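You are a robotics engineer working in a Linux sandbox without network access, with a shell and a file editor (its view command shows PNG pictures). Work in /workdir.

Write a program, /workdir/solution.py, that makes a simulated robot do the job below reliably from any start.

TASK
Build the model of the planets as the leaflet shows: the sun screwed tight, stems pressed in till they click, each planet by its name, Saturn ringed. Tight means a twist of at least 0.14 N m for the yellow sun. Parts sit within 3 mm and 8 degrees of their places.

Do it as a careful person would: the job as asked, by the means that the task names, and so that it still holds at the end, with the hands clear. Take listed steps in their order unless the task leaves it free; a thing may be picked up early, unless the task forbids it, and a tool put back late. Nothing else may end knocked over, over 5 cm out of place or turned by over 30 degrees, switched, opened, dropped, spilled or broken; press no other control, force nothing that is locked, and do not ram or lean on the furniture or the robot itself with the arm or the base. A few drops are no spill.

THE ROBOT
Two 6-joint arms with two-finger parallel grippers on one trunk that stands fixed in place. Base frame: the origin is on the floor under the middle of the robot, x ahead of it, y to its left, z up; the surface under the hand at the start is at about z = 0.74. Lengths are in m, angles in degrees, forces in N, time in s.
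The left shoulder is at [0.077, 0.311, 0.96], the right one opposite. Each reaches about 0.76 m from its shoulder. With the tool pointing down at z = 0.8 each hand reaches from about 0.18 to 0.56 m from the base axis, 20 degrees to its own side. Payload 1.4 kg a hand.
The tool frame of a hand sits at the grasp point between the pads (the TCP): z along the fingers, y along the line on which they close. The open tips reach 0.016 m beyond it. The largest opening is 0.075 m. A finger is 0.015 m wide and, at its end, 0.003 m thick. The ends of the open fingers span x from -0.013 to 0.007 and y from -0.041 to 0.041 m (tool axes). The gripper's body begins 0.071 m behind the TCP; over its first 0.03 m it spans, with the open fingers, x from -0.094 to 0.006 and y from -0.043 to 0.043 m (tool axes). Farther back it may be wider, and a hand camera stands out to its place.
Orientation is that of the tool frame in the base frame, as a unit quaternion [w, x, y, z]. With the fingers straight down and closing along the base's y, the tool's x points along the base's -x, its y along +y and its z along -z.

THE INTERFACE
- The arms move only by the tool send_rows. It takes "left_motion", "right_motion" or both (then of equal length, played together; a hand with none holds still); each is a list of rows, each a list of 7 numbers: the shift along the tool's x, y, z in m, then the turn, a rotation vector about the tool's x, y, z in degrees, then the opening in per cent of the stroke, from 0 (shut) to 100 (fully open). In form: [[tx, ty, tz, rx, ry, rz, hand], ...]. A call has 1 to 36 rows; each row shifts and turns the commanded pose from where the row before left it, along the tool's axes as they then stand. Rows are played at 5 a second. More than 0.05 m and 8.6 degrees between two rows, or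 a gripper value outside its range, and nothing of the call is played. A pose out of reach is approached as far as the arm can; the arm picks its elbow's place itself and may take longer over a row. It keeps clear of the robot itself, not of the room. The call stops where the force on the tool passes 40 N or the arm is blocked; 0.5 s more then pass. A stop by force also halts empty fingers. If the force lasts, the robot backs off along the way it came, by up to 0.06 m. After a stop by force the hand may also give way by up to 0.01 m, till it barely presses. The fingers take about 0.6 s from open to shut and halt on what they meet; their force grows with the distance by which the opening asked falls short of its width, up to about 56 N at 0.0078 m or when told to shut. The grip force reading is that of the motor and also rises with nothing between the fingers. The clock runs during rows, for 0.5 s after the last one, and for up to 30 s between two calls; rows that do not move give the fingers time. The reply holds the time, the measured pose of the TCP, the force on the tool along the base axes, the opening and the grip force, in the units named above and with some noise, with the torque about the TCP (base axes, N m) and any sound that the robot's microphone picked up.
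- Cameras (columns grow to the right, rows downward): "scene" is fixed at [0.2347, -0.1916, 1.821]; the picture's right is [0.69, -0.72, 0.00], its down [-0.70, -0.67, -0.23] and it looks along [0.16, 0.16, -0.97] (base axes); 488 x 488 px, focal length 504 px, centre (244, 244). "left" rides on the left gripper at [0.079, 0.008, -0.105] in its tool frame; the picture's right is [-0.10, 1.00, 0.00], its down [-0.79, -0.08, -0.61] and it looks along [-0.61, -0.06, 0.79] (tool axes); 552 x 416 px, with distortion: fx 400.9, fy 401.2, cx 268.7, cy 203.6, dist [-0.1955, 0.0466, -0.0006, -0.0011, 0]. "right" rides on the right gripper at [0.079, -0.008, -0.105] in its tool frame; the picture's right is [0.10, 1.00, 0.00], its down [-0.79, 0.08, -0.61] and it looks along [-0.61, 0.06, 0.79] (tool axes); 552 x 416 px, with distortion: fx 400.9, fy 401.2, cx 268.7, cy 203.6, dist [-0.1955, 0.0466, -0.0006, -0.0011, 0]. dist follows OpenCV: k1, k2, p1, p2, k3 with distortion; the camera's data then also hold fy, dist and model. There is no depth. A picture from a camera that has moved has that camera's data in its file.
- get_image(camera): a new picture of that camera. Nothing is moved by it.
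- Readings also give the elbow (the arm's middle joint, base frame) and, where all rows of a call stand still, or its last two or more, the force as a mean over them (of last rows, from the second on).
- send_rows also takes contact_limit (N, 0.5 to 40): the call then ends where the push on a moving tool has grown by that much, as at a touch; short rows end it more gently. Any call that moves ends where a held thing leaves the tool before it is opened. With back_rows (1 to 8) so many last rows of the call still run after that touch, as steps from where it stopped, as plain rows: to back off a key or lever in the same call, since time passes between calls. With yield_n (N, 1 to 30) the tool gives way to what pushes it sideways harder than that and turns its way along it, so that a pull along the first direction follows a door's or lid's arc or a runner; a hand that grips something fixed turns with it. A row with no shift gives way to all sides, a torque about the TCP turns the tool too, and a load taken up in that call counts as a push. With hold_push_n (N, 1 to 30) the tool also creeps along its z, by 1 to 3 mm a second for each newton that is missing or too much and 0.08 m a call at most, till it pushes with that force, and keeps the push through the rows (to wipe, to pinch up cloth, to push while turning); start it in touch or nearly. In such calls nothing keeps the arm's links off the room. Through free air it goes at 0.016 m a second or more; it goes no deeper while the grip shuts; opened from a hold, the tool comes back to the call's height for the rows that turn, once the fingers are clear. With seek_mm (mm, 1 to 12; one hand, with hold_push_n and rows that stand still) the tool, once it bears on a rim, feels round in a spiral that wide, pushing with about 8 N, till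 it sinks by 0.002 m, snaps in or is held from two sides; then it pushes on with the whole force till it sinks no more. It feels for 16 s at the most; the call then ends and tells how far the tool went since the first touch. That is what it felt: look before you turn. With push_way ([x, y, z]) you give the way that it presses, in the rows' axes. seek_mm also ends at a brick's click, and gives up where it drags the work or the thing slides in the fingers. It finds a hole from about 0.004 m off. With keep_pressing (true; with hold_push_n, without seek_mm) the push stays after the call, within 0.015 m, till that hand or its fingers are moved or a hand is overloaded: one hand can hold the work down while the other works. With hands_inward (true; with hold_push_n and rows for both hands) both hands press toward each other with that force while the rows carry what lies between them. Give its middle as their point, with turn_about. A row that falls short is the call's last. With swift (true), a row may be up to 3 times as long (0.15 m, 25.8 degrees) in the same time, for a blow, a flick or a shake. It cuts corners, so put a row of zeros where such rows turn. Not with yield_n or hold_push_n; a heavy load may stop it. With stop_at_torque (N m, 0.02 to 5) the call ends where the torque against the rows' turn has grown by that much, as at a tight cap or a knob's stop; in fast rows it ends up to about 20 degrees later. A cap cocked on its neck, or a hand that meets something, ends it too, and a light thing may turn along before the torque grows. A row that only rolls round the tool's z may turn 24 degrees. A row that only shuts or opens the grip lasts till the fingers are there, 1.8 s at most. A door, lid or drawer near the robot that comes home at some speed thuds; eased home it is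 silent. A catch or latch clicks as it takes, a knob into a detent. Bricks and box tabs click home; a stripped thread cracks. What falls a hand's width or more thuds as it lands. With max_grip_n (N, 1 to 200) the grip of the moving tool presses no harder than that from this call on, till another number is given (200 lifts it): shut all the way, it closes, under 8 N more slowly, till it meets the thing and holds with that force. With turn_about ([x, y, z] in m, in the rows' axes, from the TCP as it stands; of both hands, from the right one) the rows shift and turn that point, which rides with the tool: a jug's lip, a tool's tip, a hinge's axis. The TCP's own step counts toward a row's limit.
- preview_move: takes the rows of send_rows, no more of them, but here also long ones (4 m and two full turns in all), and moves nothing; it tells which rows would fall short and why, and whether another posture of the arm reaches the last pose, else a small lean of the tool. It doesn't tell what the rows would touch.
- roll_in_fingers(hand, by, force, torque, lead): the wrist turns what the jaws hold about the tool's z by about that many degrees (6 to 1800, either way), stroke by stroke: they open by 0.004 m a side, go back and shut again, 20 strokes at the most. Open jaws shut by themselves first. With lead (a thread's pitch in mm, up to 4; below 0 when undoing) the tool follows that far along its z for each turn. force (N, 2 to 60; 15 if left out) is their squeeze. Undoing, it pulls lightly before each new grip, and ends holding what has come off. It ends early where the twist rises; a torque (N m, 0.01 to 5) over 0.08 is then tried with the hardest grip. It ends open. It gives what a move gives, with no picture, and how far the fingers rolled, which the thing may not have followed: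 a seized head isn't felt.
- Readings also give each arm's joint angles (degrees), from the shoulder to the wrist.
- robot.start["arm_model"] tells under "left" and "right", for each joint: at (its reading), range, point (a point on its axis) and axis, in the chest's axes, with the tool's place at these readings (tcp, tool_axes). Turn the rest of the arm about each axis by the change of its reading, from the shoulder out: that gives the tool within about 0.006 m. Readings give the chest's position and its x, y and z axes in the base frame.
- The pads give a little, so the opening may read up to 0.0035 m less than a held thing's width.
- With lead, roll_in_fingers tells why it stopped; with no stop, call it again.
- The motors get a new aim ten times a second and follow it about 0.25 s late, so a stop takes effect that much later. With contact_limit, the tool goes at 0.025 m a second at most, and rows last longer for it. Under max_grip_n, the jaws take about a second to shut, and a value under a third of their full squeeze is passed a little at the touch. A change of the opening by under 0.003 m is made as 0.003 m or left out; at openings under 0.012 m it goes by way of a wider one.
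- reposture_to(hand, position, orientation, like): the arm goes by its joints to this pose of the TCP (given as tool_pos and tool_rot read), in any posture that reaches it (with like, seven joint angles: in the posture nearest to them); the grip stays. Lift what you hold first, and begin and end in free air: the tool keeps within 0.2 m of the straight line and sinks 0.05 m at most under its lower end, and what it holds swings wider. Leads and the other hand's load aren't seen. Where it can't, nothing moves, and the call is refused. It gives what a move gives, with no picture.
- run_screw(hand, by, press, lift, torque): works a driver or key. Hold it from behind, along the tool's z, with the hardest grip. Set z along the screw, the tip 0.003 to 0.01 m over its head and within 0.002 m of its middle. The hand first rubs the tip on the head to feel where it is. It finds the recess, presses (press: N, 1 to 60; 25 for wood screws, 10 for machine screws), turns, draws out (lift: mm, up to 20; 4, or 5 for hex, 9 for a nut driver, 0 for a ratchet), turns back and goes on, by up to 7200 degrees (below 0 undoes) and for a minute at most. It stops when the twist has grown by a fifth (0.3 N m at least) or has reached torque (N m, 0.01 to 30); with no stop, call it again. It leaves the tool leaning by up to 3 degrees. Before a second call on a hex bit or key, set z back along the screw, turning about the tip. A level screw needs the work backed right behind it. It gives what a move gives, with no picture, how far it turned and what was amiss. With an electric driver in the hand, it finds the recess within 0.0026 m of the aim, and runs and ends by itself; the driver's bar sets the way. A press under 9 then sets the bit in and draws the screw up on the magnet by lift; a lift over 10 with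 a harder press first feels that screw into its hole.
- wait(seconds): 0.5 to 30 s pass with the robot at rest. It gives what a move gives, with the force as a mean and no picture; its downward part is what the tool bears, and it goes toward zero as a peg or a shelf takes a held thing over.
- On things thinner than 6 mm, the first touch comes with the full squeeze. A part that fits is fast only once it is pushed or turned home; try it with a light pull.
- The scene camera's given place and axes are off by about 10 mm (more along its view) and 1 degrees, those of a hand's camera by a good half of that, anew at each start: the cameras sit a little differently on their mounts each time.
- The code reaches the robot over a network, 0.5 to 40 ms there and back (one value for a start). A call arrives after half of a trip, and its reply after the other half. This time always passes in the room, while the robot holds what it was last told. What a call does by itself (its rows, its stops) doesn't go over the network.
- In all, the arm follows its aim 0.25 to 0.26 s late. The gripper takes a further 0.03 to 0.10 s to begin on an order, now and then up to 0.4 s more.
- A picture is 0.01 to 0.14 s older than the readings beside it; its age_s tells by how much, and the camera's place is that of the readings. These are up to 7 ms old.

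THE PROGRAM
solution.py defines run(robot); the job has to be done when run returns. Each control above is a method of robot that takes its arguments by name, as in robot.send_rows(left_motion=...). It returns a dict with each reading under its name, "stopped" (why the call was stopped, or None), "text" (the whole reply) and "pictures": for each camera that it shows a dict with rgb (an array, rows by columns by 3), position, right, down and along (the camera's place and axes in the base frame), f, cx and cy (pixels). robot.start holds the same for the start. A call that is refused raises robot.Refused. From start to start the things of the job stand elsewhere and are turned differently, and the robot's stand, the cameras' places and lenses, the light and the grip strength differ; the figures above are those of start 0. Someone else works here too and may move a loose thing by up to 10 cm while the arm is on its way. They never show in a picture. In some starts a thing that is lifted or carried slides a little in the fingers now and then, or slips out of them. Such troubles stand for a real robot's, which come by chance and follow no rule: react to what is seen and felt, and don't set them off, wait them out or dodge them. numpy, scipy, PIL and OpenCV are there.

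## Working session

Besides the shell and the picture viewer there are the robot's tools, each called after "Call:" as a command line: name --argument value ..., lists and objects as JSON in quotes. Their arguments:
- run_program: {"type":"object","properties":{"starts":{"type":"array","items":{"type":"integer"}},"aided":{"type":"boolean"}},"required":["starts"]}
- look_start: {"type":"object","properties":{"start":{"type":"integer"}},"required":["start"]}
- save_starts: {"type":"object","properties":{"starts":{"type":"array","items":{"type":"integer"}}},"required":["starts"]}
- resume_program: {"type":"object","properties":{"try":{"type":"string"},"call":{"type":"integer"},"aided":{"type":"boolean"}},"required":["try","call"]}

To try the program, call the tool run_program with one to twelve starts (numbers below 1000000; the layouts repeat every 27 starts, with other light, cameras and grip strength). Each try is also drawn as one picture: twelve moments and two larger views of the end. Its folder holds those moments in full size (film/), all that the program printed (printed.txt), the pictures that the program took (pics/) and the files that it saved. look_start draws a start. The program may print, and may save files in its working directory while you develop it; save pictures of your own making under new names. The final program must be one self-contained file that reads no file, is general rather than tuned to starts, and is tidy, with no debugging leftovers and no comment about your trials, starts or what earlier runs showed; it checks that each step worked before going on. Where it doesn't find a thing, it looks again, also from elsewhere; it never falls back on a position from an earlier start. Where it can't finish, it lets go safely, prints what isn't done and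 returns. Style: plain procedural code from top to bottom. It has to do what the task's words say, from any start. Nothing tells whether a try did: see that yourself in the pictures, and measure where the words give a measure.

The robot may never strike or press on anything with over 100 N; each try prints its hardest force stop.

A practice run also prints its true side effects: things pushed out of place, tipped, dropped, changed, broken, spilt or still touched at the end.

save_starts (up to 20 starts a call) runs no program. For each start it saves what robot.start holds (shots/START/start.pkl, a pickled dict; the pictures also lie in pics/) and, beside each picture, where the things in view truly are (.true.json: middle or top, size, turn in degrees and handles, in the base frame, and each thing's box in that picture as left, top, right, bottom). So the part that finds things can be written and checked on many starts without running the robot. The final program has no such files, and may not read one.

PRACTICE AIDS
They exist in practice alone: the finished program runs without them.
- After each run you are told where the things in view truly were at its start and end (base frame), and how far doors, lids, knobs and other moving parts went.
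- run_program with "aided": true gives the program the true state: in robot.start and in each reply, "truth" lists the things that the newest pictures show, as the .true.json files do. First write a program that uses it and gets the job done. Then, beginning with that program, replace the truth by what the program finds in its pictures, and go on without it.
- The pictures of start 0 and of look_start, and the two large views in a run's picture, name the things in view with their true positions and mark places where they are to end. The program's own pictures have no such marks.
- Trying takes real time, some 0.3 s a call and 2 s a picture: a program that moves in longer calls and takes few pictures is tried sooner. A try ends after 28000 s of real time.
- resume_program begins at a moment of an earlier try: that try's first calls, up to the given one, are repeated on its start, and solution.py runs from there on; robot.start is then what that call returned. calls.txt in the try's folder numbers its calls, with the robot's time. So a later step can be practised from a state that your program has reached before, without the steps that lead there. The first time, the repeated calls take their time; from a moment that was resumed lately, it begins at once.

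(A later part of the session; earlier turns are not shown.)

```bash
cd /workdir/dev; cat m1_base.py
```

```text
"""Build the model of the planets as its leaflet shows.

The hands first calibrate themselves on the printed board, and draw the board into
reach by its post. Then follow the leaflet's steps: the sun, the long stems, the short
stems, the planets of the long stems, Saturn's ring, the planets of the short stems.
Every part is measured in the hand cameras before it is taken, in the fingers, and in
its place. Lengths are in metres, poses are 4 x 4 matrices in the base frame.
"""
from contextlib import suppress
from itertools import chain, product
from types import SimpleNamespace

import cv2
import numpy as np
from scipy import ndimage

# ------------------------------------------------------------------ the robot

HANDS = ('left', 'right')
SIDE = {'left': 1, 'right': -1}
STROKE = 0.075
UPPER_ARM, FOREARM, WRIST, ELBOW_BEND = 0.264, 0.2522, 0.0738, 13.76
WRIST_IN_TOOL = np.array([-0.044, 0.0, -0.166])
JOINT_LOW = np.array([-148.0, -88, 18, -88, 2, -118])
JOINT_HIGH = np.array([173.0, 118, 175, 88, 178, 118])
STRETCHED_ELBOW = 52
STIFFNESS = np.array([80.0, 80, 80, 10, 10, 10])
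UP = np.array([0.0, 0.0, 1.0])
TABLE = 0.740
TRAVEL_HEIGHT = 0.925

# Spread of an arm's errors: joint zeros, place and lean of its base, link lengths,
# turn and shift of its camera.
ERROR_SPREAD = np.repeat([0.04, 0.008, 0.01, 0.003, 0.008, 0.006], [6, 3, 3, 3, 3, 3])

# -------------------------------------------------------------------- the kit

BOARD_TOP = 0.762
BOARD_HALF = np.array([0.17, 0.08])
POST = np.array([-0.132, 0.0, 0.0])
POST_SHOULDER = 0.030
SUN_LOOSE, SUN_TIGHT = 0.0624, 0.0556
HOLES = {
    'Mercury': (-0.078, -0.040), 'Venus': (-0.055, 0.045),
    'Earth': (-0.026, -0.040), 'Mars': (0.0, 0.045),
    'Jupiter': (0.040, -0.040), 'Saturn': (0.070, 0.045),
    'Uranus': (0.115, -0.040), 'Neptune': (0.142, 0.045),
}
HOLE_RIM = 0.00575
ROWS = {'long': ('Venus', 'Mars', 'Saturn', 'Neptune'), 'short': ('Mercury', 'Earth', 'Jupiter', 'Uranus')}
STEM_BODY = {'long': 0.060, 'short': 0.030}

# Radius, depth of the flat bottom under the middle, and tint of each ball. A tint is
# log(red / green) and log(blue / green), less those of the table, and their tolerances.
BALLS = {
    'sun': (0.027, 0.025, (0.0, -1.1, 0.25, 0.7)),
    'Mercury': (0.0095, 0.0075, (-0.17, 0.23, 0.11, 0.11)),
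    'Venus': (0.0125, 0.0105, (-0.15, 0.05, 0.12, 0.15)),
    'Earth': (0.013, 0.011, (-0.85, 0.62, 0.4, 0.25)),
    'Mars': (0.0105, 0.0085, (0.7, -0.02, 0.35, 0.25)),
    'Jupiter': (0.022, 0.021, (0.18, -0.25, 0.2, 0.2)),
    'Saturn': (0.018, 0.017, (-0.03, -0.17, 0.11, 0.14)),
    'Uranus': (0.0155, 0.0145, (-0.9, 0.22, 0.45, 0.15)),
    'Neptune': (0.015, 0.014, (0.13, 1.07, 0.25, 0.45)),
}
TINTS = {'wood': (0, 0, 0.08, 0.1), 'tray': (-0.2, 0.29, 0.1, 0.13), 'ring': (-0.14, 0.1, 0.12, 0.16),
         'long': (0.03, -0.43, 0.18, 0.3), 'short': (-0.16, 0.22, 0.12, 0.16)}

# The tray of the stems, in its own frame.
TRAY_FLOOR, TRAY_RIM, CROSS_TOP, RACK_TOP = 0.745, 0.751, 0.753, 0.757
TRAY_HALF = np.array([0.135, 0.085])
RACKS = {'long': 0.03, 'short': -0.04}
RACK_HOLES = (-0.105, -0.06, -0.015, 0.03)
RING_SEAT, SUN_SEAT = np.array([0.092, 0.04]), np.array([0.095, -0.047])

S = SimpleNamespace()


class Failed(Exception):
    """A step could not be done."""


# ------------------------------------------------------------------- geometry

def rot(vector):
    return cv2.Rodrigues(np.asarray(vector, float))[0]


def rotvec(matrix):
    axis = np.array([matrix[2, 1] - matrix[1, 2], matrix[0, 2] - matrix[2, 0],
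                     matrix[1, 0] - matrix[0, 1]]) / 2
    return axis / max(norm(axis), 1e-12) * np.arctan2(norm(axis), (np.trace(matrix[:3, :3]) - 1) / 2)


def norm(vector):
    return np.linalg.norm(vector, axis=-1)


def unit(vector):
    return vector / np.maximum(norm(vector), 1e-12)[..., None]


def wrap(degrees):
    return (degrees + 180) % 360 - 180


def bearing(vector):
    return np.degrees(np.arctan2(vector[1], vector[0]))


def level(degrees):
    """The horizontal direction with this bearing."""
    angle = np.radians(degrees)
    return np.stack([np.cos(angle), np.sin(angle), 0 * angle], -1)


def pose(matrix, point):
    result = np.eye(4)
    result[:3, :3], result[:3, 3] = matrix, point
    return result


def inverse(frame):
    return pose(frame[:3, :3].T, -frame[:3, :3].T @ frame[:3, 3])


def place(frame, points):
    return np.asarray(points) @ frame[:3, :3].T + frame[:3, 3]


def shifted(frame, shift):
    return pose(frame[:3, :3], frame[:3, 3] + shift)


def turned(frame, vector, pivot):
    matrix = rot(vector)
    return pose(matrix, pivot - matrix @ pivot) @ frame


def flat_pose(x, y, yaw, height=BOARD_TOP):
    """The frame of something that lies flat at this place."""
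    return pose(rot(np.radians(yaw) * UP), [x, y, height])


def axis_pose(point, axis):
    """A frame at `point` with its z along `axis`."""
    normal = np.cross(UP, axis)
    return pose(rot(unit(normal + [1e-12, 0, 0]) * np.arctan2(norm(normal), axis[2])), point)


def lean_of(frame):
    return np.degrees(np.arccos(np.clip(frame[2, 2], -1, 1)))


def tool_pose(point, heading, tilt, held=(0, 0, 0)):
    """The tool with its point `held` at `point`, its camera looking along `heading`
    and its fingers leaning that way by `tilt`."""
    matrix = rot(np.radians(heading) * UP) @ rot([0, np.pi - np.radians(tilt), 0])
    return pose(matrix, point - matrix @ np.asarray(held))


def heading_of(tool):
    return wrap(bearing(tool[:3, 1]) - 90)


def tilt_of(tool):
    return np.degrees(np.arctan2(-tool[2, 0], -tool[2, 2]))


def solve(residuals, start, spread, scale=np.inf, steps=3):
    """Robust least squares for unknowns that lie within `spread` of zero.
    Returns them, their residuals and their covariance."""
    x = np.array(start, float)
    for _ in range(steps):
        now = residuals(x)
        slope = np.array([(residuals(x + 1e-6 * e) - now) * 1e6 for e in np.eye(len(x))]).T
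        weight = 1 / (1 + (now / scale) ** 2)
        normal = slope.T @ (slope * weight[:, None]) + np.diag(1 / spread ** 2)
        x -= np.linalg.solve(normal, slope.T @ (weight * now) + x / spread ** 2)
    return x, residuals(x), np.linalg.inv(normal)


# ----------------------------------------------------------------- kinematics

def shoulder(hand):
    return np.array([0.06, 0.3 * SIDE[hand], 0.96])


def radial(hand, point):
    return bearing(point - shoulder(hand))


def posture(hand, tool):
    """Joint angles, joint axes and points on these axes; the elbow is straight
    where the pose is out of reach."""
    base, x_axis, z_axis = shoulder(hand), tool[:3, 0], tool[:3, 2]
    wrist = place(tool, WRIST_IN_TOOL)
    yaw = radial(hand, wrist)
    out, across = level(yaw), level(yaw + 90)
    pitch = np.arctan2(z_axis @ out, z_axis[2]) % (2 * np.pi)
    neck = wrist - WRIST * (np.sin(pitch) * out + np.cos(pitch) * UP)
    top = base + 0.02 * out
    span = neck - top
    cosine = (span @ span - UPPER_ARM ** 2 - FOREARM ** 2) / (2 * UPPER_ARM * FOREARM)
    bend = np.arccos(np.clip(cosine, -1, 1))
    lift = np.arctan2(span @ out, span[2]) - np.arctan2(
        FOREARM * np.sin(bend), UPPER_ARM + FOREARM * np.cos(bend))
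    elbow = top + UPPER_ARM * (np.sin(lift) * out + np.cos(lift) * UP)
    pivot = np.cos(pitch) * out - np.sin(pitch) * UP
    swing = np.arcsin(np.clip(z_axis @ across, -1, 1))
    roll = np.arctan2(-pivot @ tool[:3, 1], pivot @ x_axis)
    angles = np.degrees([0, lift, bend, pitch - lift - bend, SIDE[hand] * swing, -SIDE[hand] * roll])
    angles += [-SIDE[hand] * yaw, 0, ELBOW_BEND - 100 * max(cosine - 1, 0), -ELBOW_BEND, 90, 0]
    return angles, (UP, across, across, across, pivot, z_axis), (base, top, elbow, neck, wrist, wrist)


def true_pose(hand, read, errors=None):
    """Where the tool truly is when the motors read this pose."""
    errors = S.errors[hand] if errors is None else errors
    _, axes, points = posture(hand, read)
    links = np.array([unit(points[2] - points[1]), unit(points[3] - points[2]), axes[1]])
    tool = shifted(read, errors[12:15] @ links)
    for joint in range(5, -1, -1):
        tool = turned(tool, errors[joint] * axes[joint], points[joint])
    return shifted(turned(tool, errors[9:12], points[0]), errors[6:9])


def read_pose(hand, tool):
    """What the motors must read for the tool to be truly at this pose."""
    read = tool
    for _ in range(4):
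        read = read @ inverse(true_pose(hand, read)) @ tool
    return read


def joint_room(hand, read):
    """Degrees that are left to the nearest joint limit."""
    angles = posture(hand, read)[0]
    return min((angles - JOINT_LOW).min(), (JOINT_HIGH - angles).min())


def stretch(hand, read):
    """Degrees by which the elbow is straighter than is good: the arm's errors then grow beyond those calibrated."""
    return max(STRETCHED_ELBOW - posture(hand, read)[0][2], 0)


def reachable(hand, tool, room=2.0):
    return joint_room(hand, tool) > -25 and joint_room(hand, read_pose(hand, tool)) > room


def bent(hand, read, angles):
    """This pose after the joints have turned on by these angles."""
    _, axes, points = posture(hand, read)
    for joint in range(5, -1, -1):
        read = turned(read, angles[joint] * axes[joint], points[joint])
    return read


def pushing(hand, read, force, point):
    """The command under which the soft joints, held at this pose, exert this force at this point."""
    _, axes, points = posture(hand, read)
    return bent(hand, read, (np.cross(point - np.array(points), force) * axes).sum(1) / STIFFNESS)


def camera_mount(hand, errors):
    return S.mount[hand] @ pose(rot(errors[15:18]), errors[18:21])


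# --------------------------------------------------------------------- motion

def reading(hand):
    w, *axis = S.reply[hand + '_tool_rot']
    vector = unit(np.array(axis)) * 2 * np.arctan2(norm(np.array(axis)), w)
    return pose(rot(vector), S.reply[hand + '_tool_pos'])


def tool_now(hand):
    return true_pose(hand, reading(hand))


def gap_now(hand):
    return S.reply[hand + '_finger_gap']


def send(hand, rows, **options):
    """Play rows of shifts and turns at the present opening; True if all were played."""
    opening = 100 * S.opening[hand] / STROKE
    rows = [[float(value) for value in row] + [opening] for row in rows]
    for first in range(0, len(rows), 36):
        S.reply = S.robot.send_rows(**{hand + '_motion': rows[first:first + 36]}, **options)
        S.heard += S.reply['text'].lower()
        if S.reply['stopped']:
            S.command[hand] = reading(hand)
            return False
    return True


def follow(hand, reads, step=0.03, rest=0, **options):
    """Lead the command through these poses of the motors, in steps of at most `step`."""
    rows, last = [], S.command[hand]
    for goal in reads:
        shift, turn = goal[:3, 3] - last[:3, 3], rotvec(last[:3, :3].T @ goal[:3, :3])
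        count = 1 + int(max(norm(shift) / step, np.degrees(norm(turn)) / 7))
        for index in range(count):
            axes = last[:3, :3] @ rot(turn * index / count)
            rows.append(np.r_[axes.T @ shift, np.degrees(turn)] / count)
        last = goal
    S.command[hand] = last
    return send(hand, rows + [np.zeros(6)] * rest, **options)


def follow_on(hand, reads, rest=0):
    """Follow these poses from the first on, with the lead that the command has over it."""
    turn, shift = S.command[hand][:3, :3] @ reads[0][:3, :3].T, (S.command[hand] - reads[0])[:3, 3]
    return follow(hand, [pose(turn @ read[:3, :3], read[:3, 3] + shift) for read in reads[1:]], rest=rest)


def nudge(hand, shift, step=0.01, **options):
    return follow(hand, [shifted(S.command[hand], np.asarray(shift))], step, **options)


def move(hand, tool, step=0.02, **options):
    """Go straight from where the tool is to this pose."""
    goal, now = read_pose(hand, tool), reading(hand)
    if norm(now[:3, 3] - S.command[hand][:3, 3]) > 0.004:
        S.command[hand] = now
    return follow(hand, [goal], step, **options)


def settle(hand, tool, within):
    """Correct for sag and friction till the tool is at this pose, or as low as it can get.
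    The longer that takes, the less exact it need be."""
    goal = read_pose(hand, tool)
    for slack in 1 + 0.06 * np.arange(9) ** 2:
        now, command = reading(hand), S.command[hand]
        shift, turn = goal[:3, 3] - now[:3, 3], rotvec(goal[:3, :3] @ now[:3, :3].T)
        if norm(shift) < slack * within and np.degrees(norm(turn)) < slack or norm((command - now)[:2, 3]) > 0.012:
            return
        shift[2] = max(shift[2], -0.005)
        if shift[2] < 0 and command[2, 3] < now[2, 3] - (0.005 if shift[2] > -0.004 else 0.012):
            goal[2, 3], shift[2] = now[2, 3], now[2, 3] - command[2, 3]
        if not follow(hand, [shifted(turned(command, turn, command[:3, 3]), shift)], 0.01):
            return


def swing_path(hand, start, goal):
    """Poses between two, on an arc round the shoulder, so that they stay in reach."""
    def polar(tool):
        yaw = radial(hand, tool[:3, 3])
        return np.array([yaw, norm((tool[:3, 3] - shoulder(hand))[:2]), tool[2, 3],
                         wrap(heading_of(tool) - yaw), tilt_of(tool)])
    first, last = polar(start), polar(goal)
    count = 1 + int(np.max(np.abs(last - first) / [3.2, 0.028, 0.028, 4.5, 5]))
    path = []
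    for yaw, radius, height, roll, tilt in np.linspace(first, last, count + 1)[1:-1]:
        point = shoulder(hand) + radius * level(yaw)
        path.append(tool_pose(np.r_[point[:2], height], yaw + roll, tilt))
    return path + [goal]


def raised(hand, tool, height):
    """This pose at the given height or over it, drawn in as far as the reach asks."""
    tool = shifted(tool, max(height - tool[2, 3], 0) * UP)
    inward = -level(radial(hand, tool[:3, 3]))
    for back in np.arange(0, 0.15, 0.005):
        if reachable(hand, shifted(tool, (back - 0.005) * inward), 4):
            return shifted(tool, back * inward)
    return tool


def travel(hand, tool, height=TRAVEL_HEIGHT):
    """Go up, over everything, and down to this pose."""
    for _ in range(3):
        if norm(reading(hand)[:3, 3] - S.command[hand][:3, 3]) > 0.004:
            S.command[hand] = reading(hand)
        start = raised(hand, tool_now(hand), height)
        path = [start] + [raised(hand, stop, 0) for stop in swing_path(hand, start, raised(hand, tool, height))]
        if not follow(hand, [read_pose(hand, stop) for stop in path + [tool]], 0.04, rest=1):
            break
        if norm(tool_now(hand)[:3, 3] - tool[:3, 3]) < 0.025:
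            return settle(hand, tool, 0.005)
    raise Failed(f'the {hand} arm did not get through: {S.reply["stopped"] or "out of reach"}')


def grip(hand, opening, force=200):
    S.opening[hand] = float(np.clip(opening, 0, STROKE))
    send(hand, [np.zeros(6)] * 2, max_grip_n=force)


def park(hand):
    rest = np.array([0.27, 0.46 * SIDE[hand], 0.95])
    if norm(tool_now(hand)[:3, 3] - rest) > 0.03:
        travel(hand, tool_pose(rest, 15 * SIDE[hand], 5))


def use(hand):
    """Make room for this hand."""
    park('right' if hand == 'left' else 'left')
    S.hand = hand
```

```bash
cd /workdir/dev; cp -r /workdir/dev /workdir/tmp/dev_bak9; cat m3_parts.py m4_table.py | head -c 29500
```

```text
# ------------------------------------------------------------------- the hand

def loft(levels, spacing):
    """Points on a solid with these rectangular sections (z, x from, x to, y from, y to)."""
    levels, points = np.array(levels), []
    for z in np.arange(levels[0, 0], levels[-1, 0] - 1e-6, -spacing):
        x0, x1, y0, y1 = [np.interp(-z, -levels[:, 0], column) for column in levels.T[1:]]
        x, y = np.meshgrid(np.linspace(x0, x1, 2 + int((x1 - x0) / spacing)),
                           np.linspace(y0, y1, 2 + int((y1 - y0) / spacing)))
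        skin = (x == x0) | (x == x1) | (y == y0) | (y == y1) | (z == levels[0, 0])
        points.append(np.c_[x[skin], y[skin], np.full(skin.sum(), z)])
    return np.vstack(points)


FINGER = loft([(0.016, -0.010, 0.005, 0, 0.003), (0.0, -0.027, 0.006, 0, 0.007),
               (-0.06, -0.094, 0.006, 0, 0.027), (-0.072, -0.094, 0.006, 0, 0.03)], 0.004)
BODY = loft([(-0.064, -0.094, 0.006, -0.06, 0.06), (-0.101, -0.094, 0.006, -0.06, 0.06),
             (-0.19, -0.08, 0.0, -0.035, 0.035)], 0.008)
CAMERA = loft([(-0.099, 0.081, 0.097, -0.03, 0.03), (-0.109, 0.069, 0.107, -0.03, 0.03),
               (-0.129, 0.0, 0.107, -0.03, 0.03), (-0.139, 0.0, 0.097, -0.03, 0.03)], 0.005)


def fingers(gap):
    return [(FINGER + [0, gap / 2, 0]) * [1, side, 1] for side in (-1, 1)]


def unhidden(view, depth=1.0, others=()):
    """Where in the picture neither the hand nor these parts hide what lies this far from the camera."""
    mask = np.ones(view.bright.shape, np.uint8)
    solids = [place(view.tool, solid) for solid in fingers(view.gap) + [BODY[BODY[:, 2] > -0.102]]]
    for points in solids + [place(part.frame, part.shape.skin) for part in others]:
        local = place(inverse(view.camera), points)
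        near = (local[:, 2] > 0.01) & (norm(local) < depth) & (norm(local[:, :2]) < 1.4 * local[:, 2])
        if near.any():
            hull = cv2.convexHull(np.int32(project(view, points[near]).round()))
            cv2.fillConvexPoly(mask, hull, 0)
            cv2.polylines(mask, [hull], True, 0, 7)
    return mask


# ------------------------------------------------------------------ the parts

def inside(shape, points):
    radius, z = norm(points[..., :2]), points[..., 2]
    result = (norm(points) < shape.ball) & (z > shape.bottom)
    for low, high, outer in shape.tubes:
        result |= (z > low) & (z < high) & (radius < outer) & (radius >= shape.bore)
    return result


def shape_of(tubes=(), ball=0.0, bottom=None, bore=0.0):
    """A body of revolution: tubes (z from, z to, radius), and a ball with a flat bottom."""
    shape = SimpleNamespace(
        ball=ball, tubes=tubes, bore=bore,
        bottom=min(tube[0] for tube in tubes) if bottom is None else bottom,
        top=max([ball] + [tube[1] for tube in tubes]),
        radius=max([ball] + [tube[2] for tube in tubes]))
    rings = [(ball * np.cos(angle), max(ball * np.sin(angle), shape.bottom))
             for angle in np.arange(-1.5, 1.58, 0.002 / ball)] if ball else []
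    for low, high, outer in tubes:
        rings += [(outer, z) for z in np.arange(low, high, 0.002)]
        rings += [(radius, high) for radius in np.arange(outer, bore, -0.002)]
    shape.skin = np.vstack([radius * level(np.linspace(0, 360, 4 + int(abs(radius) * 3200))) + z * UP
                            for radius, z in rings])
    return shape


def stem_shape(body):
    return shape_of([(-0.010, 0, 0.003), (0, body, 0.006), (body, body + 0.008, 0.0025)])


SHAPES = {name: shape_of([(-0.002, 0, 0.021)] if name == 'Saturn' else [], radius, -depth)
          for name, (radius, depth, _) in BALLS.items()}
SHAPES.update({kind: stem_shape(body) for kind, body in STEM_BODY.items()})
SHAPES.update({
    'ring': shape_of([(-0.002, 0.002, 0.029)], bore=0.0185),
    'post': shape_of([(0, 0.002, 0.014), (0.008, POST_SHOULDER, 0.007), (POST_SHOULDER, 0.041, 0.0025)]),
    'hole': shape_of([(0, 0, HOLE_RIM)], bore=0.00315),
    'rack hole': shape_of([(0, 0, 0.0035)]),
})


def spread_of(turn, shift):
    """The covariance of a pose with these spreads of its turn and its shift."""
    return np.diag(np.r_[np.broadcast_to(turn, 3), np.broadcast_to(shift, 3)] ** 2)


def new_part(kind, frame, turn=0.01, shift=0.003, state='loose'):
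    """A thing with its pose and the doubt about it. It is loose, racked, held or placed."""
    return SimpleNamespace(kind=kind, shape=SHAPES[kind], frame=frame, doubt=spread_of(turn, shift),
                           state=state, seen_from=None)


def changed(part, **changes):
    return SimpleNamespace(**dict(vars(part), **changes))


def tint_of(kind):
    return BALLS[kind][2] if kind in BALLS else TINTS[kind]


def middle_of(part):
    return place(part.frame, STEM_BODY.get(part.kind, 0) / 2 * UP)


def gleams(part):
    """Whether this is a silver stem on its side. It mirrors the table then, and shows
    only the band that mirrors the room above."""
    return part.kind == 'short' and part.state == 'loose' and 45 < lean_of(part.frame) < 135


def silver(view):
    """From 0 to 1: where the picture has the tint of that band, which lies between the wood's and the tray's."""
    cool = (view.tints - S.cast[view.hand]) @ np.float32([-1, 1])
    tray = np.median(np.r_[cool[tinted(view, TINTS['tray']) & (unhidden(view) > 0)], np.full(2000, 0.49)])
    likeness = np.clip(np.minimum(cool / 0.3, (tray - cool) / 0.09), 0, 1)
    return cv2.morphologyEx(np.float32(likeness), cv2.MORPH_OPEN, np.ones((3, 3)))


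def outward_signs(view, points, outward, normals):
    return np.sign(((project(view, points + 0.001 * outward) - project(view, points)) * normals).sum(-1))


def contours(shape, eye, count, sky=None):
    """Points, tangents and outward directions of a shape's contours and rims, as seen from
    each `eye` in its own frame, hidden ones included; or those of the band that mirrors `sky`."""
    facing = np.degrees(np.arctan2(eye[..., 1], eye[..., 0]))[..., None]
    around, lines = (np.arange(count) + 0.5) * 360 / count, []
    if shape.ball:
        toward, across = unit(eye)[..., None, :], level(facing + 90)
        sine = shape.ball / norm(eye)[..., None, None]
        cos, sin = level(around)[:, :1], level(around)[:, 1:2]
        upward = np.cross(toward, across)
        outward = toward * sine + np.sqrt(1 - sine ** 2) * (across * cos + upward * sin)
        lines.append((shape.ball * outward, upward * cos - across * sin, outward))
    for low, high, outer in shape.tubes:
        steps = np.arange(low + 0.0015, high - 0.001, 0.05 / count)[:, None]
        if sky is None:
            middle, half = facing, np.degrees(np.arccos(np.minimum(outer / norm(eye[..., :2]), 1)))[..., None]
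            angles = facing + around[::2 if outer < 0.0031 else 1]
        else:
            middle, half = facing + wrap(bearing(sky) - facing) / 2, 48
            angles = middle + np.linspace(-36, 36, count // 4)
        for z in sorted({low, high}):
            outward = level(angles) if sky is None else np.sign(2 * z - low - high) * UP + 0 * level(angles)
            edge = 0.7 * outer if outer < 0.0031 and z in (shape.bottom, shape.top) else outer
            lines.append((edge * level(angles) + z * UP, level(angles + 90), outward))
            if shape.bore:
                lines.append((shape.bore * level(angles) + z * UP, level(angles + 90), -outward))
        for side in (-1, 1):
            outward = level(middle + side * half) + 0 * steps
            lines.append((outer * outward + steps * UP, UP + 0 * outward,
                          outward if sky is None else level(middle + side * (half + 70)) + 0 * steps))
    return [np.concatenate(column, -2) for column in zip(*lines)]


def seen_contours(view, part):
    """Those of a part's contours that nothing hides, and their share of all that face the camera."""
    shape, eye = part.shape, place(inverse(part.frame), view.camera[:3, 3])
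    sky = part.frame[2, :3] if gleams(part) else None
    points, tangents, outward = contours(shape, eye, 48 if shape.radius > 0.007 else 24, sky)
    steps = np.arange(0.0005, 0.06, 0.0005)[:, None]
    starts, rays = (points + 0.0002 * outward)[:, None], unit(eye - points)[:, None] * steps
    sunk = part.kind in STEM_BODY and part.state in ('racked', 'placed')
    shown = ~inside(shape, starts + rays).any(1) & (points[:, 2] >= (0 if sunk else shape.bottom) - 1e-6)
    if part.kind in ('ring', 'Saturn'):
        shown &= ~inside(shape, starts - rays).any(1)
    pixels = project(view, place(part.frame, points))
    others = [other for other in S.parts
              if norm(middle_of(other) - middle_of(part)) > (0.02 if other.kind == part.kind else 0.005)]
    clear = in_picture(view, pixels) & (sample(unhidden(view, norm(eye) - 0.004, others), pixels) > 0)
    return [line[shown & clear] for line in (points, tangents, outward)], clear[shown].mean()


def fit_part(view, part, reaches):
    """The part as this view shows it, with the share of its contours that is in sight
    and the share of those that lie on edges."""
    (points, tangents, outward), in_sight = seen_contours(view, part)
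    fit = changed(part, in_sight=in_sight, quality=0.0)
    if len(points) < 12:
        return fit
    root = np.linalg.cholesky(part.doubt + 1e-12 * np.eye(6))
    image = silver(view) if gleams(part) else view.root

    def moved(x):
        change = root @ x[:6]
        turn = change[:3] if part.shape.tubes else 0 * UP  # A ball's outline doesn't tell its lean.
        return pose(rot(turn) @ part.frame[:3, :3], part.frame[:3, 3] + change[3:])

    def outline(x):
        frame = moved(x)
        return place(frame, points + 0.0002 * x[6] * outward), tangents @ frame[:3, :3].T

    def detect(x, pixels, normals, reach):
        values, offsets = profiles(image, pixels, normals, reach)
        step = ndimage.gaussian_filter1d(values, 1.6, axis=1, order=1)
        if gleams(part):
            signs = outward_signs(view, place(part.frame, points), outward @ part.frame[:3, :3].T, normals)
            return best_peaks(-step * signs[:, None], True, offsets, reach, 0.035)
        square = crossing(view, pixels[:, None] + normals[:, None] * offsets[:, None], normals[:, None])
        return best_peaks(norm(step), square > 0.15, offsets, reach, 0.07)

    blur = 0.0005 * view.focal[0] / norm(part.frame[:3, 3] - view.camera[:3, 3]) if gleams(part) else 0
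    x, covariance, agrees = fit_outline(view, outline, detect, np.ones(7), [reach + blur for reach in reaches], blur)
    fit.frame, fit.doubt = moved(x), root @ covariance[:6, :6] @ root.T
    fit.quality = agrees.mean() * (norm(x[:6]) < 5)
    pins = norm(points[:, :2]) < 0.0031
    fit.pin_quality = agrees[pins].sum() / max(pins.sum(), 1)
    if gleams(part):
        sides = np.where(tangents[:, 2] > 0, np.sign(np.cross(points, part.frame[2, :3])[:, 2]), 2 * outward[:, 2])
        fit.quality = (fit.quality * min(agrees[sides == side].mean() for side in set(sides))) ** 0.5
    return fit


def tint_share(view, ball):
    """How much of the ball's side that faces the camera has its tint."""
    eye = place(inverse(ball.frame), view.camera[:3, 3])
    pixels = project(view, place(ball.frame, ball.shape.skin[unit(ball.shape.skin) @ unit(eye) > 0.6]))
    clear = in_picture(view, pixels) & (sample(unhidden(view, norm(eye) - 0.004), pixels) > 0)
    return sample(np.float32(tinted(view, tint_of(ball.kind))), pixels)[clear].sum() / max(clear.sum(), 1)


def likely_frames(view, part):
    """A few poses, on a level with the part's and within its doubt, at which its contours follow edges."""
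    spread = min(np.sqrt(part.doubt[3, 3]), 0.007)
    shifts = np.array(list(product(*[np.linspace(-2 * spread, 2 * spread, 19)] * 2, [0])))
    scores, best = edge_scores(view, part, middle_of(part) + shifts), []
    for shift in shifts[np.argsort(-scores)]:
        if len(best) < 3 and all(norm(shift - other) > 0.002 for other in best):
            best.append(shift)
    return [shifted(part.frame, shift) for shift in best]


def refit(view, part, doubt):
    """The part as this view shows it, within this doubt about its pose; None if it isn't shown there."""
    guess = changed(part, doubt=doubt)
    pixels = np.sqrt(np.trace(doubt[3:, 3:]) / 3) * view.focal[0] / norm(part.frame[:3, 3] - view.camera[:3, 3])
    fits = [fit_part(view, guess, [reach for reach in (24, 16, 11, 7, 5) if reach < widest] + [4, 3, 2])
            for widest in (2 * pixels, 4 * pixels + 6)]
    known = part.state == 'racked' or part.state == 'loose' and part.seen_from is not None and not gleams(part)
    if known and pixels > 2:
        fits += [fit_part(view, changed(guess, frame=frame), (4, 3, 2)) for frame in likely_frames(view, guess)]
    fit = max(fits, key=lambda fit: fit.quality)
    fit = max(fit, fit_part(view, changed(guess, frame=fit.frame), (3, 2)), key=lambda fit: fit.quality)
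    part.quality, part.in_sight = fit.quality, fit.in_sight
    least = 0.6 if not part.shape.tubes else 0.48 if part.state in ('loose', 'racked') and not gleams(part) else 0.39
    if fit.quality < least or fit.in_sight < 0.25:
        return None
    if part.kind in BALLS and tint_share(view, fit) < (0.15 if part.kind == 'Earth' else 0.4):
        return None
    return fit


def doubts_about(view, part):
    """The likely doubt about a part's pose in this view, and a wider one: the arm's errors
    change with its posture."""
    if part.seen_from is None or part.seen_from is view.camera:
        return [part.doubt]
    way = inverse(part.seen_from) @ view.camera
    drift = 0.0003 + 0.01 * norm(way[:3, 3]) + 0.002 * norm(rotvec(way))
    axes = np.array([1, 1, 0.25 if gleams(part) else 0.4 if part.state == 'racked' else 1])
    wider = drift + 0.002 + 0.0003 * stretch(view.hand, view.read)
    return [part.doubt + spread_of(2 * drift, drift * axes), part.doubt + spread_of(0.02, wider * axes)]


def track(view, part):
    """Bring a part's pose up to date from this view; False if the view doesn't show it there."""
    fit = next(filter(None, (refit(view, part, doubt) for doubt in doubts_about(view, part))), None)
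    if fit is not None:
        part.frame, part.doubt, part.seen_from = fit.frame, fit.doubt, view.camera
    return fit is not None


def edge_scores(view, part, middles):
    """For the part at each of these places, how well its contours follow edges in the picture."""
    axes, origins = part.frame[:3, :3], middles + part.frame[:3, 3] - middle_of(part)
    points, tangents, outward = contours(part.shape, (view.camera[:3, 3] - origins) @ axes,
                                         20 if part.shape.radius > 0.007 else 8, axes[2] if gleams(part) else None)
    points = origins[:, None] + points @ axes.T
    pixels, normals = outline_pixels(view, points, tangents @ axes.T)
    if gleams(part):
        image, step = silver(view), 3 * normals * outward_signs(view, points, outward @ axes.T, normals)[..., None]
        scores = sample(image, pixels - step) - sample(image, pixels + step)
    else:
        scores = crossing(view, pixels, normals)
    return (scores * in_picture(view, pixels) * sample(unhidden(view), pixels)).mean(1)


def spot(view, kind):
    """A loose part of this kind that the view shows and that isn't one of the known parts, or None."""
    shape, eye, lying = SHAPES[kind], view.camera[:3, 3], kind in STEM_BODY
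    free = unhidden(view, 1.0, S.parts)
    likely = cv2.blur(np.float32(tinted(view, tint_of(kind))), (7, 7)) > 0.5
    if kind in ('ring', 'Earth'):
        likely = cv2.dilate(np.uint8(likely), np.ones((round(2500 * shape.radius),) * 2)) > 0
    if kind == 'short':
        likely = cv2.blur(silver(view), (7, 7)) > 0.6
    pixels = 3.0 * np.argwhere((likely & (free > 0))[::3, ::3])[:, ::-1]
    if not len(pixels):
        return None
    rays, rest = rays_of(view, pixels), shape.radius if lying else -shape.bottom
    floor = np.full(len(rays), TRAY_FLOOR)
    for _ in range(2):
        middles = eye + rays * ((floor + rest - eye[2]) / np.minimum(rays[:, 2], -0.05))[:, None]
        floor = floor_at(middles)
    middles = middles[(middles[:, 0] > 0.15) & (middles[:, 0] < 0.7) & (norm(middles - eye) < 0.42)]
    guesses = []
    for axis in level(np.arange(0, 180, 12)) if lying else [UP]:
        if len(middles):
            scores = edge_scores(view, new_part(kind, axis_pose(0 * UP, axis)), middles)
            guesses += [(scores[index], middles[index], axis) for index in np.argsort(-scores)[:60]]
    fits, tried = [], []
    for score, middle, axis in sorted(guesses, key=lambda guess: -guess[0]):
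        if score > 0.15 and len(tried) < 4 and all(norm(middle - other) > 0.008 for other in tried):
            tried.append(middle)
            for way in (axis, -axis) if lying else (axis,):
                part = new_part(kind, axis_pose(middle - STEM_BODY.get(kind, 0) / 2 * way, way),
                                0.1 if lying else 0.01, (0.004, 0.004, 0.003))
                if track(view, part) and part.in_sight > 0.7 and part.quality > (0.55 if lying or shape.tubes else 0.75):
                    fits.append(part)
    return max(fits, key=lambda part: part.quality, default=None)


# ------------------------------------------------------------------ the table

CELL = 0.002
GRID = np.stack(np.meshgrid(np.arange(0.1, 0.8, CELL), np.arange(-0.66, 0.7, CELL), 0, indexing='ij'), -1)[:, :, 0]
SLAB_FRONT, SLAB_TOP, CLUTTER_TOP = 0.17, 0.855, 0.79


def cells_of(points):
    index = np.round((points[..., :2] - GRID[0, 0, :2]) / CELL).astype(int)
    return tuple(np.moveaxis(np.clip(index, 0, np.array(GRID.shape[:2]) - 1), -1, 0))


def disc(radius):
    size = 2 * round(radius / CELL) + 1
    return cv2.getStructuringElement(cv2.MORPH_ELLIPSE, (size, size))


def beyond(frame, half, points=GRID):
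    """How far these points lie outside a flat rectangle."""
    return (np.abs(place(inverse(frame), points)[..., :2]) - half).max(-1)


def chart(view):
    """Enter in the table's map where this view shows bare wood, where a tray or the board, and where anything."""
    wood = tinted(view, TINTS['wood'])
    flat = wood | tinted(view, TINTS['tray']) | (view.blue > 0.2) & (view.rgb[..., 1] < 0.75 * view.rgb[..., 2])
    for known, image, height in ((S.bare, wood, TABLE), (S.low, flat, TRAY_RIM), (S.seen, 1, TABLE)):
        points = GRID + height * UP
        near = norm(points - view.camera[:3, 3]) < 0.5
        pixels = project(view, points[near])
        known[near] |= in_picture(view, pixels) & (sample(np.uint8(image) * unhidden(view, 1.0, S.parts), pixels) > 0)


def floor_at(points):
    """The height on which a part would rest at these places."""
    height = np.where(cv2.blur(np.float32(S.bare), (35, 35))[cells_of(points)] > 0.4, TABLE, TRAY_FLOOR)
    if S.tray is not None:
        out = beyond(S.tray, TRAY_HALF, points)
        on_cross = norm(place(inverse(S.tray), points)[..., :2] - RING_SEAT) < 0.025
        height = np.select([on_cross, out < 0, out < 0.03], [CROSS_TOP, TRAY_FLOOR, TABLE], height)
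    return np.where(beyond(S.board, BOARD_HALF, points) < 0, BOARD_TOP, height)


def ground():
    """The heights of the table and of what stands on it, but for the board and the parts."""
    S.bare |= beyond(flattened(S.board), BOARD_HALF) < 0.01
    for part in S.parts:
        if part.state == 'loose' and floor_at(middle_of(part)) == TABLE:
            spots = np.zeros(S.bare.shape, np.uint8)
            spots[cells_of(place(part.frame, part.shape.skin))] = 1
            S.bare |= cv2.dilate(spots, disc(0.012)) > 0
    behind_fingers = ~S.seen & (cv2.morphologyEx(np.uint8(S.bare), cv2.MORPH_CLOSE, disc(0.02)) > 0)
    covered = cv2.morphologyEx(np.uint8(~S.bare & ~behind_fingers), cv2.MORPH_OPEN, disc(0.006))
    heights = np.float32(np.where(covered, TRAY_RIM, TABLE))
    heights[cv2.erode(covered, disc(0.01)) > 0] = TRAY_FLOOR
    heights[cv2.morphologyEx(np.uint8(~S.low & ~S.bare), cv2.MORPH_OPEN, disc(0.04)) > 0] = CLUTTER_TOP
    if S.tray is not None:
        out, (x, y, _) = beyond(S.tray, TRAY_HALF), np.moveaxis(place(inverse(S.tray), GRID), -1, 0)
        heights[out < 0.015] = TABLE
        heights[out < 0] = TRAY_RIM
        heights[out < -0.005] = TRAY_FLOOR
        for row in RACKS.values():
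            heights[(np.abs(y - row) < 0.01) & (x > RACK_HOLES[0] - 0.014) & (x < RACK_HOLES[-1] + 0.014)] = RACK_TOP
        seat = next((place(inverse(S.tray), middle_of(part)) for part in S.parts
                     if part.kind == 'ring' and floor_at(middle_of(part)) == CROSS_TOP), RING_SEAT)
        cross = np.sort(np.abs([x - seat[0], y - seat[1]]), 0)
        heights[(cross[0] < 0.006) & (cross[1] < 0.036)] = CROSS_TOP
    heights[GRID[..., 0] < SLAB_FRONT] = SLAB_TOP
    return heights


def relief(without=()):
    """The heights of everything that stands on the table, but for these parts."""
    heights = ground()
    heights[beyond(flattened(S.board), BOARD_HALF) < 0] = BOARD_TOP
    for part in S.parts:
        if part.state != 'held' and not any(part is other for other in without):
            points = place(part.frame, part.shape.skin)
            np.maximum.at(heights, cells_of(points), points[:, 2])
    return heights


def rack_hole(kind, index):
    return axis_pose(place(S.tray, [RACK_HOLES[index], RACKS[kind], 0]), UP)


def tray_pattern(cell):
    """The tray of the stems from above: grey, but for the ring and the sun, with wood round it."""
    steps = np.arange(-round(0.18 / cell), round(0.18 / cell) + 1) * cell
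    points = np.stack(np.meshgrid(steps, steps), -1)
    out = (np.abs(points) - TRAY_HALF).max(-1)
    pattern = np.where(out < 0, 1, -1.0 * (out < 0.014))
    pattern[np.minimum(norm(points - RING_SEAT), norm(points - SUN_SEAT)) < 0.029] = -1
    return np.float32(pattern),


def match_tray(view, middle, reach, yaws, cell):
    image = (1.0 * tinted(view, TINTS['tray']) - tinted(view, TINTS['wood'])) * unhidden(view)
    return match_patterns(view, view.camera, [image], tray_pattern(cell), np.r_[middle[:2], TRAY_FLOOR],
                          reach, yaws, cell)


def still_needed(kind):
    """How many parts of this kind are neither built in nor known."""
    return (4 if kind in STEM_BODY else 1) - sum(part.kind == kind for part in S.parts)


def racked_stem(views, kind, seat, shift, leans):
    """The stem that these views show on this seat, with one of these leans, and how well they show it."""
    options = []
    for lean in leans:
        stems = [new_part(kind, axis_pose(seat, unit(UP + lean)), 0.01 + norm(lean) / 3, (shift, shift, 0.0015), 'racked')
                 for _ in views]
        worths = [track(view, stem) * stem.quality * stem.in_sight for view, stem in zip(views, stems)]
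        options.append((stems[np.argmax(worths)], sum(worths) * (max(worths) > 0.5)))
    return max(options, key=lambda option: option[1])


def read_rack(views, kind, shift):
    """Note the stems that the views show in this kind's rack. Returns the places of its holes, as far as seen."""
    places = {}
    for index in range(len(RACK_HOLES)):
        seat = rack_hole(kind, index)
        holes = [new_part('rack hole', seat, 0.01, (shift, shift, 0.0015)) for _ in views]
        holes = [hole for view, hole in zip(views, holes) if hole_is_empty(view, hole)]
        stem, worth = racked_stem(views, kind, seat[:3, 3], shift, [0 * UP])
        if not holes and not worth:
            stem, worth = racked_stem(views, kind, seat[:3, 3], 0.002, 0.3 * level(np.arange(0, 360, 45)))
            worth *= worth > 1
        if worth > len(holes) and still_needed(kind) > 0:
            S.parts.append(stem)
            places[index] = stem.frame[:3, 3]
        elif holes:
            places[index] = holes[0].frame[:3, 3]
    return places


def hole_is_empty(view, hole):
    """Whether the view shows this hole of a rack as a round dark spot, whose pose it then has."""
    points = hole.frame[:3, 3] + 0.001 * np.moveaxis(np.mgrid[-8:9, -8:9, :1], 0, -1)[:, :, 0]
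    patch = cv2.blur(sample(view.bright, project(view, points)), (5, 5))
    dark = changed(hole, frame=axis_pose(points.reshape(-1, 3)[patch.argmin()], UP))
    if patch.min() > 0.6 * np.median(patch) or not track(view, dark) or dark.quality < 0.8:
        return False
    vars(hole).update(vars(dark))
    return True


def shift_tray(shift):
    """Note that the tray of the stems has moved, with all that stands in it."""
    for part in S.parts:
        if part.state == 'racked' or part.kind in ('sun', 'ring') and beyond(S.tray, TRAY_HALF, middle_of(part)) < 0:
            part.frame = shifted(part.frame, shift)
    S.tray = shifted(S.tray, shift)


def see_racks(view, hole):
    """Bring the places of this hole and of its tray up to date from the dark spots of all empty holes;
    False if none of them is seen."""
    here = hole.frame[:3, 3]
    seats = np.array([rack_hole(kind, index)[:3, 3] for kind in RACKS for index in range(len(RACK_HOLES))])
    nearest = seats[norm(seats - here).argmin()]
    seats = seats - nearest
    dark = view.bright < 0.8 * cv2.morphologyEx(view.bright, cv2.MORPH_CLOSE, np.ones((1, 31)))
    _, _, boxes, spots = cv2.connectedComponentsWithStats(np.uint8(dark))
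    distances = norm(here + seats - view.camera[:3, 3])
    widths = 0.007 * view.focal[0] / distances
    ends = project(view, here + seats)[:, None] + widths[:, None, None] * np.array([[-0.3, 0], [0.3, 0]])
    shown = [sample(unhidden(view, distance + 0.01, S.parts), pair) for distance, pair in zip(distances, ends)]
    clear = (in_picture(view, ends, 8) * shown).all(1)
    alike = clear[:, None] & (np.abs(np.log(boxes[:, 2] / widths[:, None])) < 0.4) & (boxes[:, 3] < 1.3 * boxes[:, 2])
    root = np.linalg.cholesky(doubts_about(view, hole)[0][3:, 3:] + 0.0007 ** 2 * np.eye(3))

    def moved(x):
        return project(view, here + root @ x[3:] + seats @ rot(0.02 * x[:3]).T)

    def fit_from(pairs):
        x = np.zeros(6)
        for reach in (14, 7, 3, 2):
            x, _, covariance = solve(lambda x: (moved(x)[pairs[:, 0]] - spots[pairs[:, 1]]).ravel() / 0.6,
                                     x, np.ones(6), reach)
            pairs = np.argwhere(alike & (norm(moved(x)[:, None] - spots) < reach))
        return len(pairs) - x @ x / 12, x, covariance

    firsts = np.argwhere(alike & (norm(moved(np.zeros(6))[:, None] - spots) < 40))
    worth, x, covariance = max(map(fit_from, firsts[:, None]), key=lambda fit: fit[0], default=(0, None, None))
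    if worth < 0.5:
        return False
    hole.frame, hole.seen_from = shifted(hole.frame, root @ x[3:]), view.camera
    hole.doubt[3:, 3:] = root @ covariance[3:, 3:] @ root.T
    shift_tray((hole.frame[:3, 3] - nearest) * [1, 1, 0])
    return True


def survey_views(hand, places):
    """Views of these places on the table, as far as they are in reach."""
    for x, y, roll in places:
        target = np.array([x, y, TRAY_FLOOR])
        yield from views_of(hand, target, [(roll, 0 if x < 0.55 else 10, 0.29)])


def find_tray(views):
    """Find the tray of the stems, where it was or in these views, and look at it closely for
    the stems in its racks. Returns the close views."""
    matches = [match_tray(view, np.array([0.5, 0.3]), 0.24, np.arange(0, 360, 6), 0.006) for view in views]
    guesses = [flat_pose(x, y, yaw + flip) for _, x, y, yaw in sorted(matches, reverse=True)[:2] for flip in (0, 180)]
    for guess in [S.tray] * (S.tray is not None) + guesses:
        close = list(survey_views('left', [(*place(guess, [-0.05, 0, 0])[:2], roll) for roll in (-35, 0, 35)]))
        yaws = bearing(guess[:3, 0]) + np.arange(-8, 8.1)
        _, x, y, yaw = max(match_tray(view, guess[:3, 3], 0.04, yaws, 0.002) for view in close or views)
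        S.tray = flat_pose(x, y, yaw, RACK_TOP)
        places = read_rack(close, 'long', 0.004)
        if len(places) > 2:
            found = np.array(list(places.values()))
            yaw = bearing(found[-1] - found[0])
            seats = np.array([[RACK_HOLES[index], RACKS['long'], 0] for index in places])
            S.tray = flat_pose(*(found - seats @ rot(np.radians(yaw) * UP).T).mean(0)[:2], yaw, RACK_TOP)
            read_rack(close, 'short', 0.002)
            return close
        S.parts = [part for part in S.parts if part.state != 'racked']
    S.tray = None
    if any(still_needed(kind) for kind in ROWS):
        raise Failed('the tray of the stems was not found')
    return []


def survey(hand):
    """Views of this hand's half of the table."""
    places = [(0.28, 0.1), (0.28, 0.27), (0.3, 0.44), (0.45, 0.46), (0.45, 0.31), (0.44, 0.15),
              (0.58, 0.14), (0.6, 0.29), (0.58, 0.44)]
    return survey_views(hand, [(x, SIDE[hand] * y, 0) for x, y in places])


def adopt(views, kind):
    """Add to the known parts the loose one of this kind that these views show best."""
    part = max(filter(None, (spot(view, kind) for view in views)), key=lambda part: part.quality, default=None)
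    if part is not None:
        part.doubt = part.doubt + spread_of(0, 0.002)
        S.parts.append(part)
    return part


def forget(part):
    S.parts = [other for other in S.parts if other is not part]
    S.last_seen[part.kind] = middle_of(part)


def search(kind):
    """Look for a loose part round the place where it was, or where its like are, then all over the table."""
    like = [middle_of(part) for part in S.parts if (part.kind in HOLES) == (kind in HOLES) and part.state != 'placed']
    near = S.
```

```bash
cd /workdir/dev; cat m3_parts.py m4_table.py | tail -c +29400
```

```text
 part in S.parts if (part.kind in HOLES) == (kind in HOLES) and part.state != 'placed']
    near = S.last_seen.get(kind, np.mean(like or [S.board[:3, 3]], 0))
    hands = sorted(HANDS, key=lambda hand: norm((near - shoulder(hand))[:2]))
    around = [(*near[:2], roll) for roll in (0, 40, -40)]
    around += [(*(near + 0.11 * level(angle))[:2], 0) for angle in (180, 90, 0, 270)]
    for hand, views in ((hands[0], survey_views(hands[0], around)), (hands[0], survey(hands[0])),
                        (hands[1], survey(hands[1]))):
        use(hand)
        S.opening[hand] = STROKE
        for view in views:
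            part = adopt([view], kind)
            chart(view)
            if part is not None:
                return part
    raise Failed(f'the {kind} part was not found')
```

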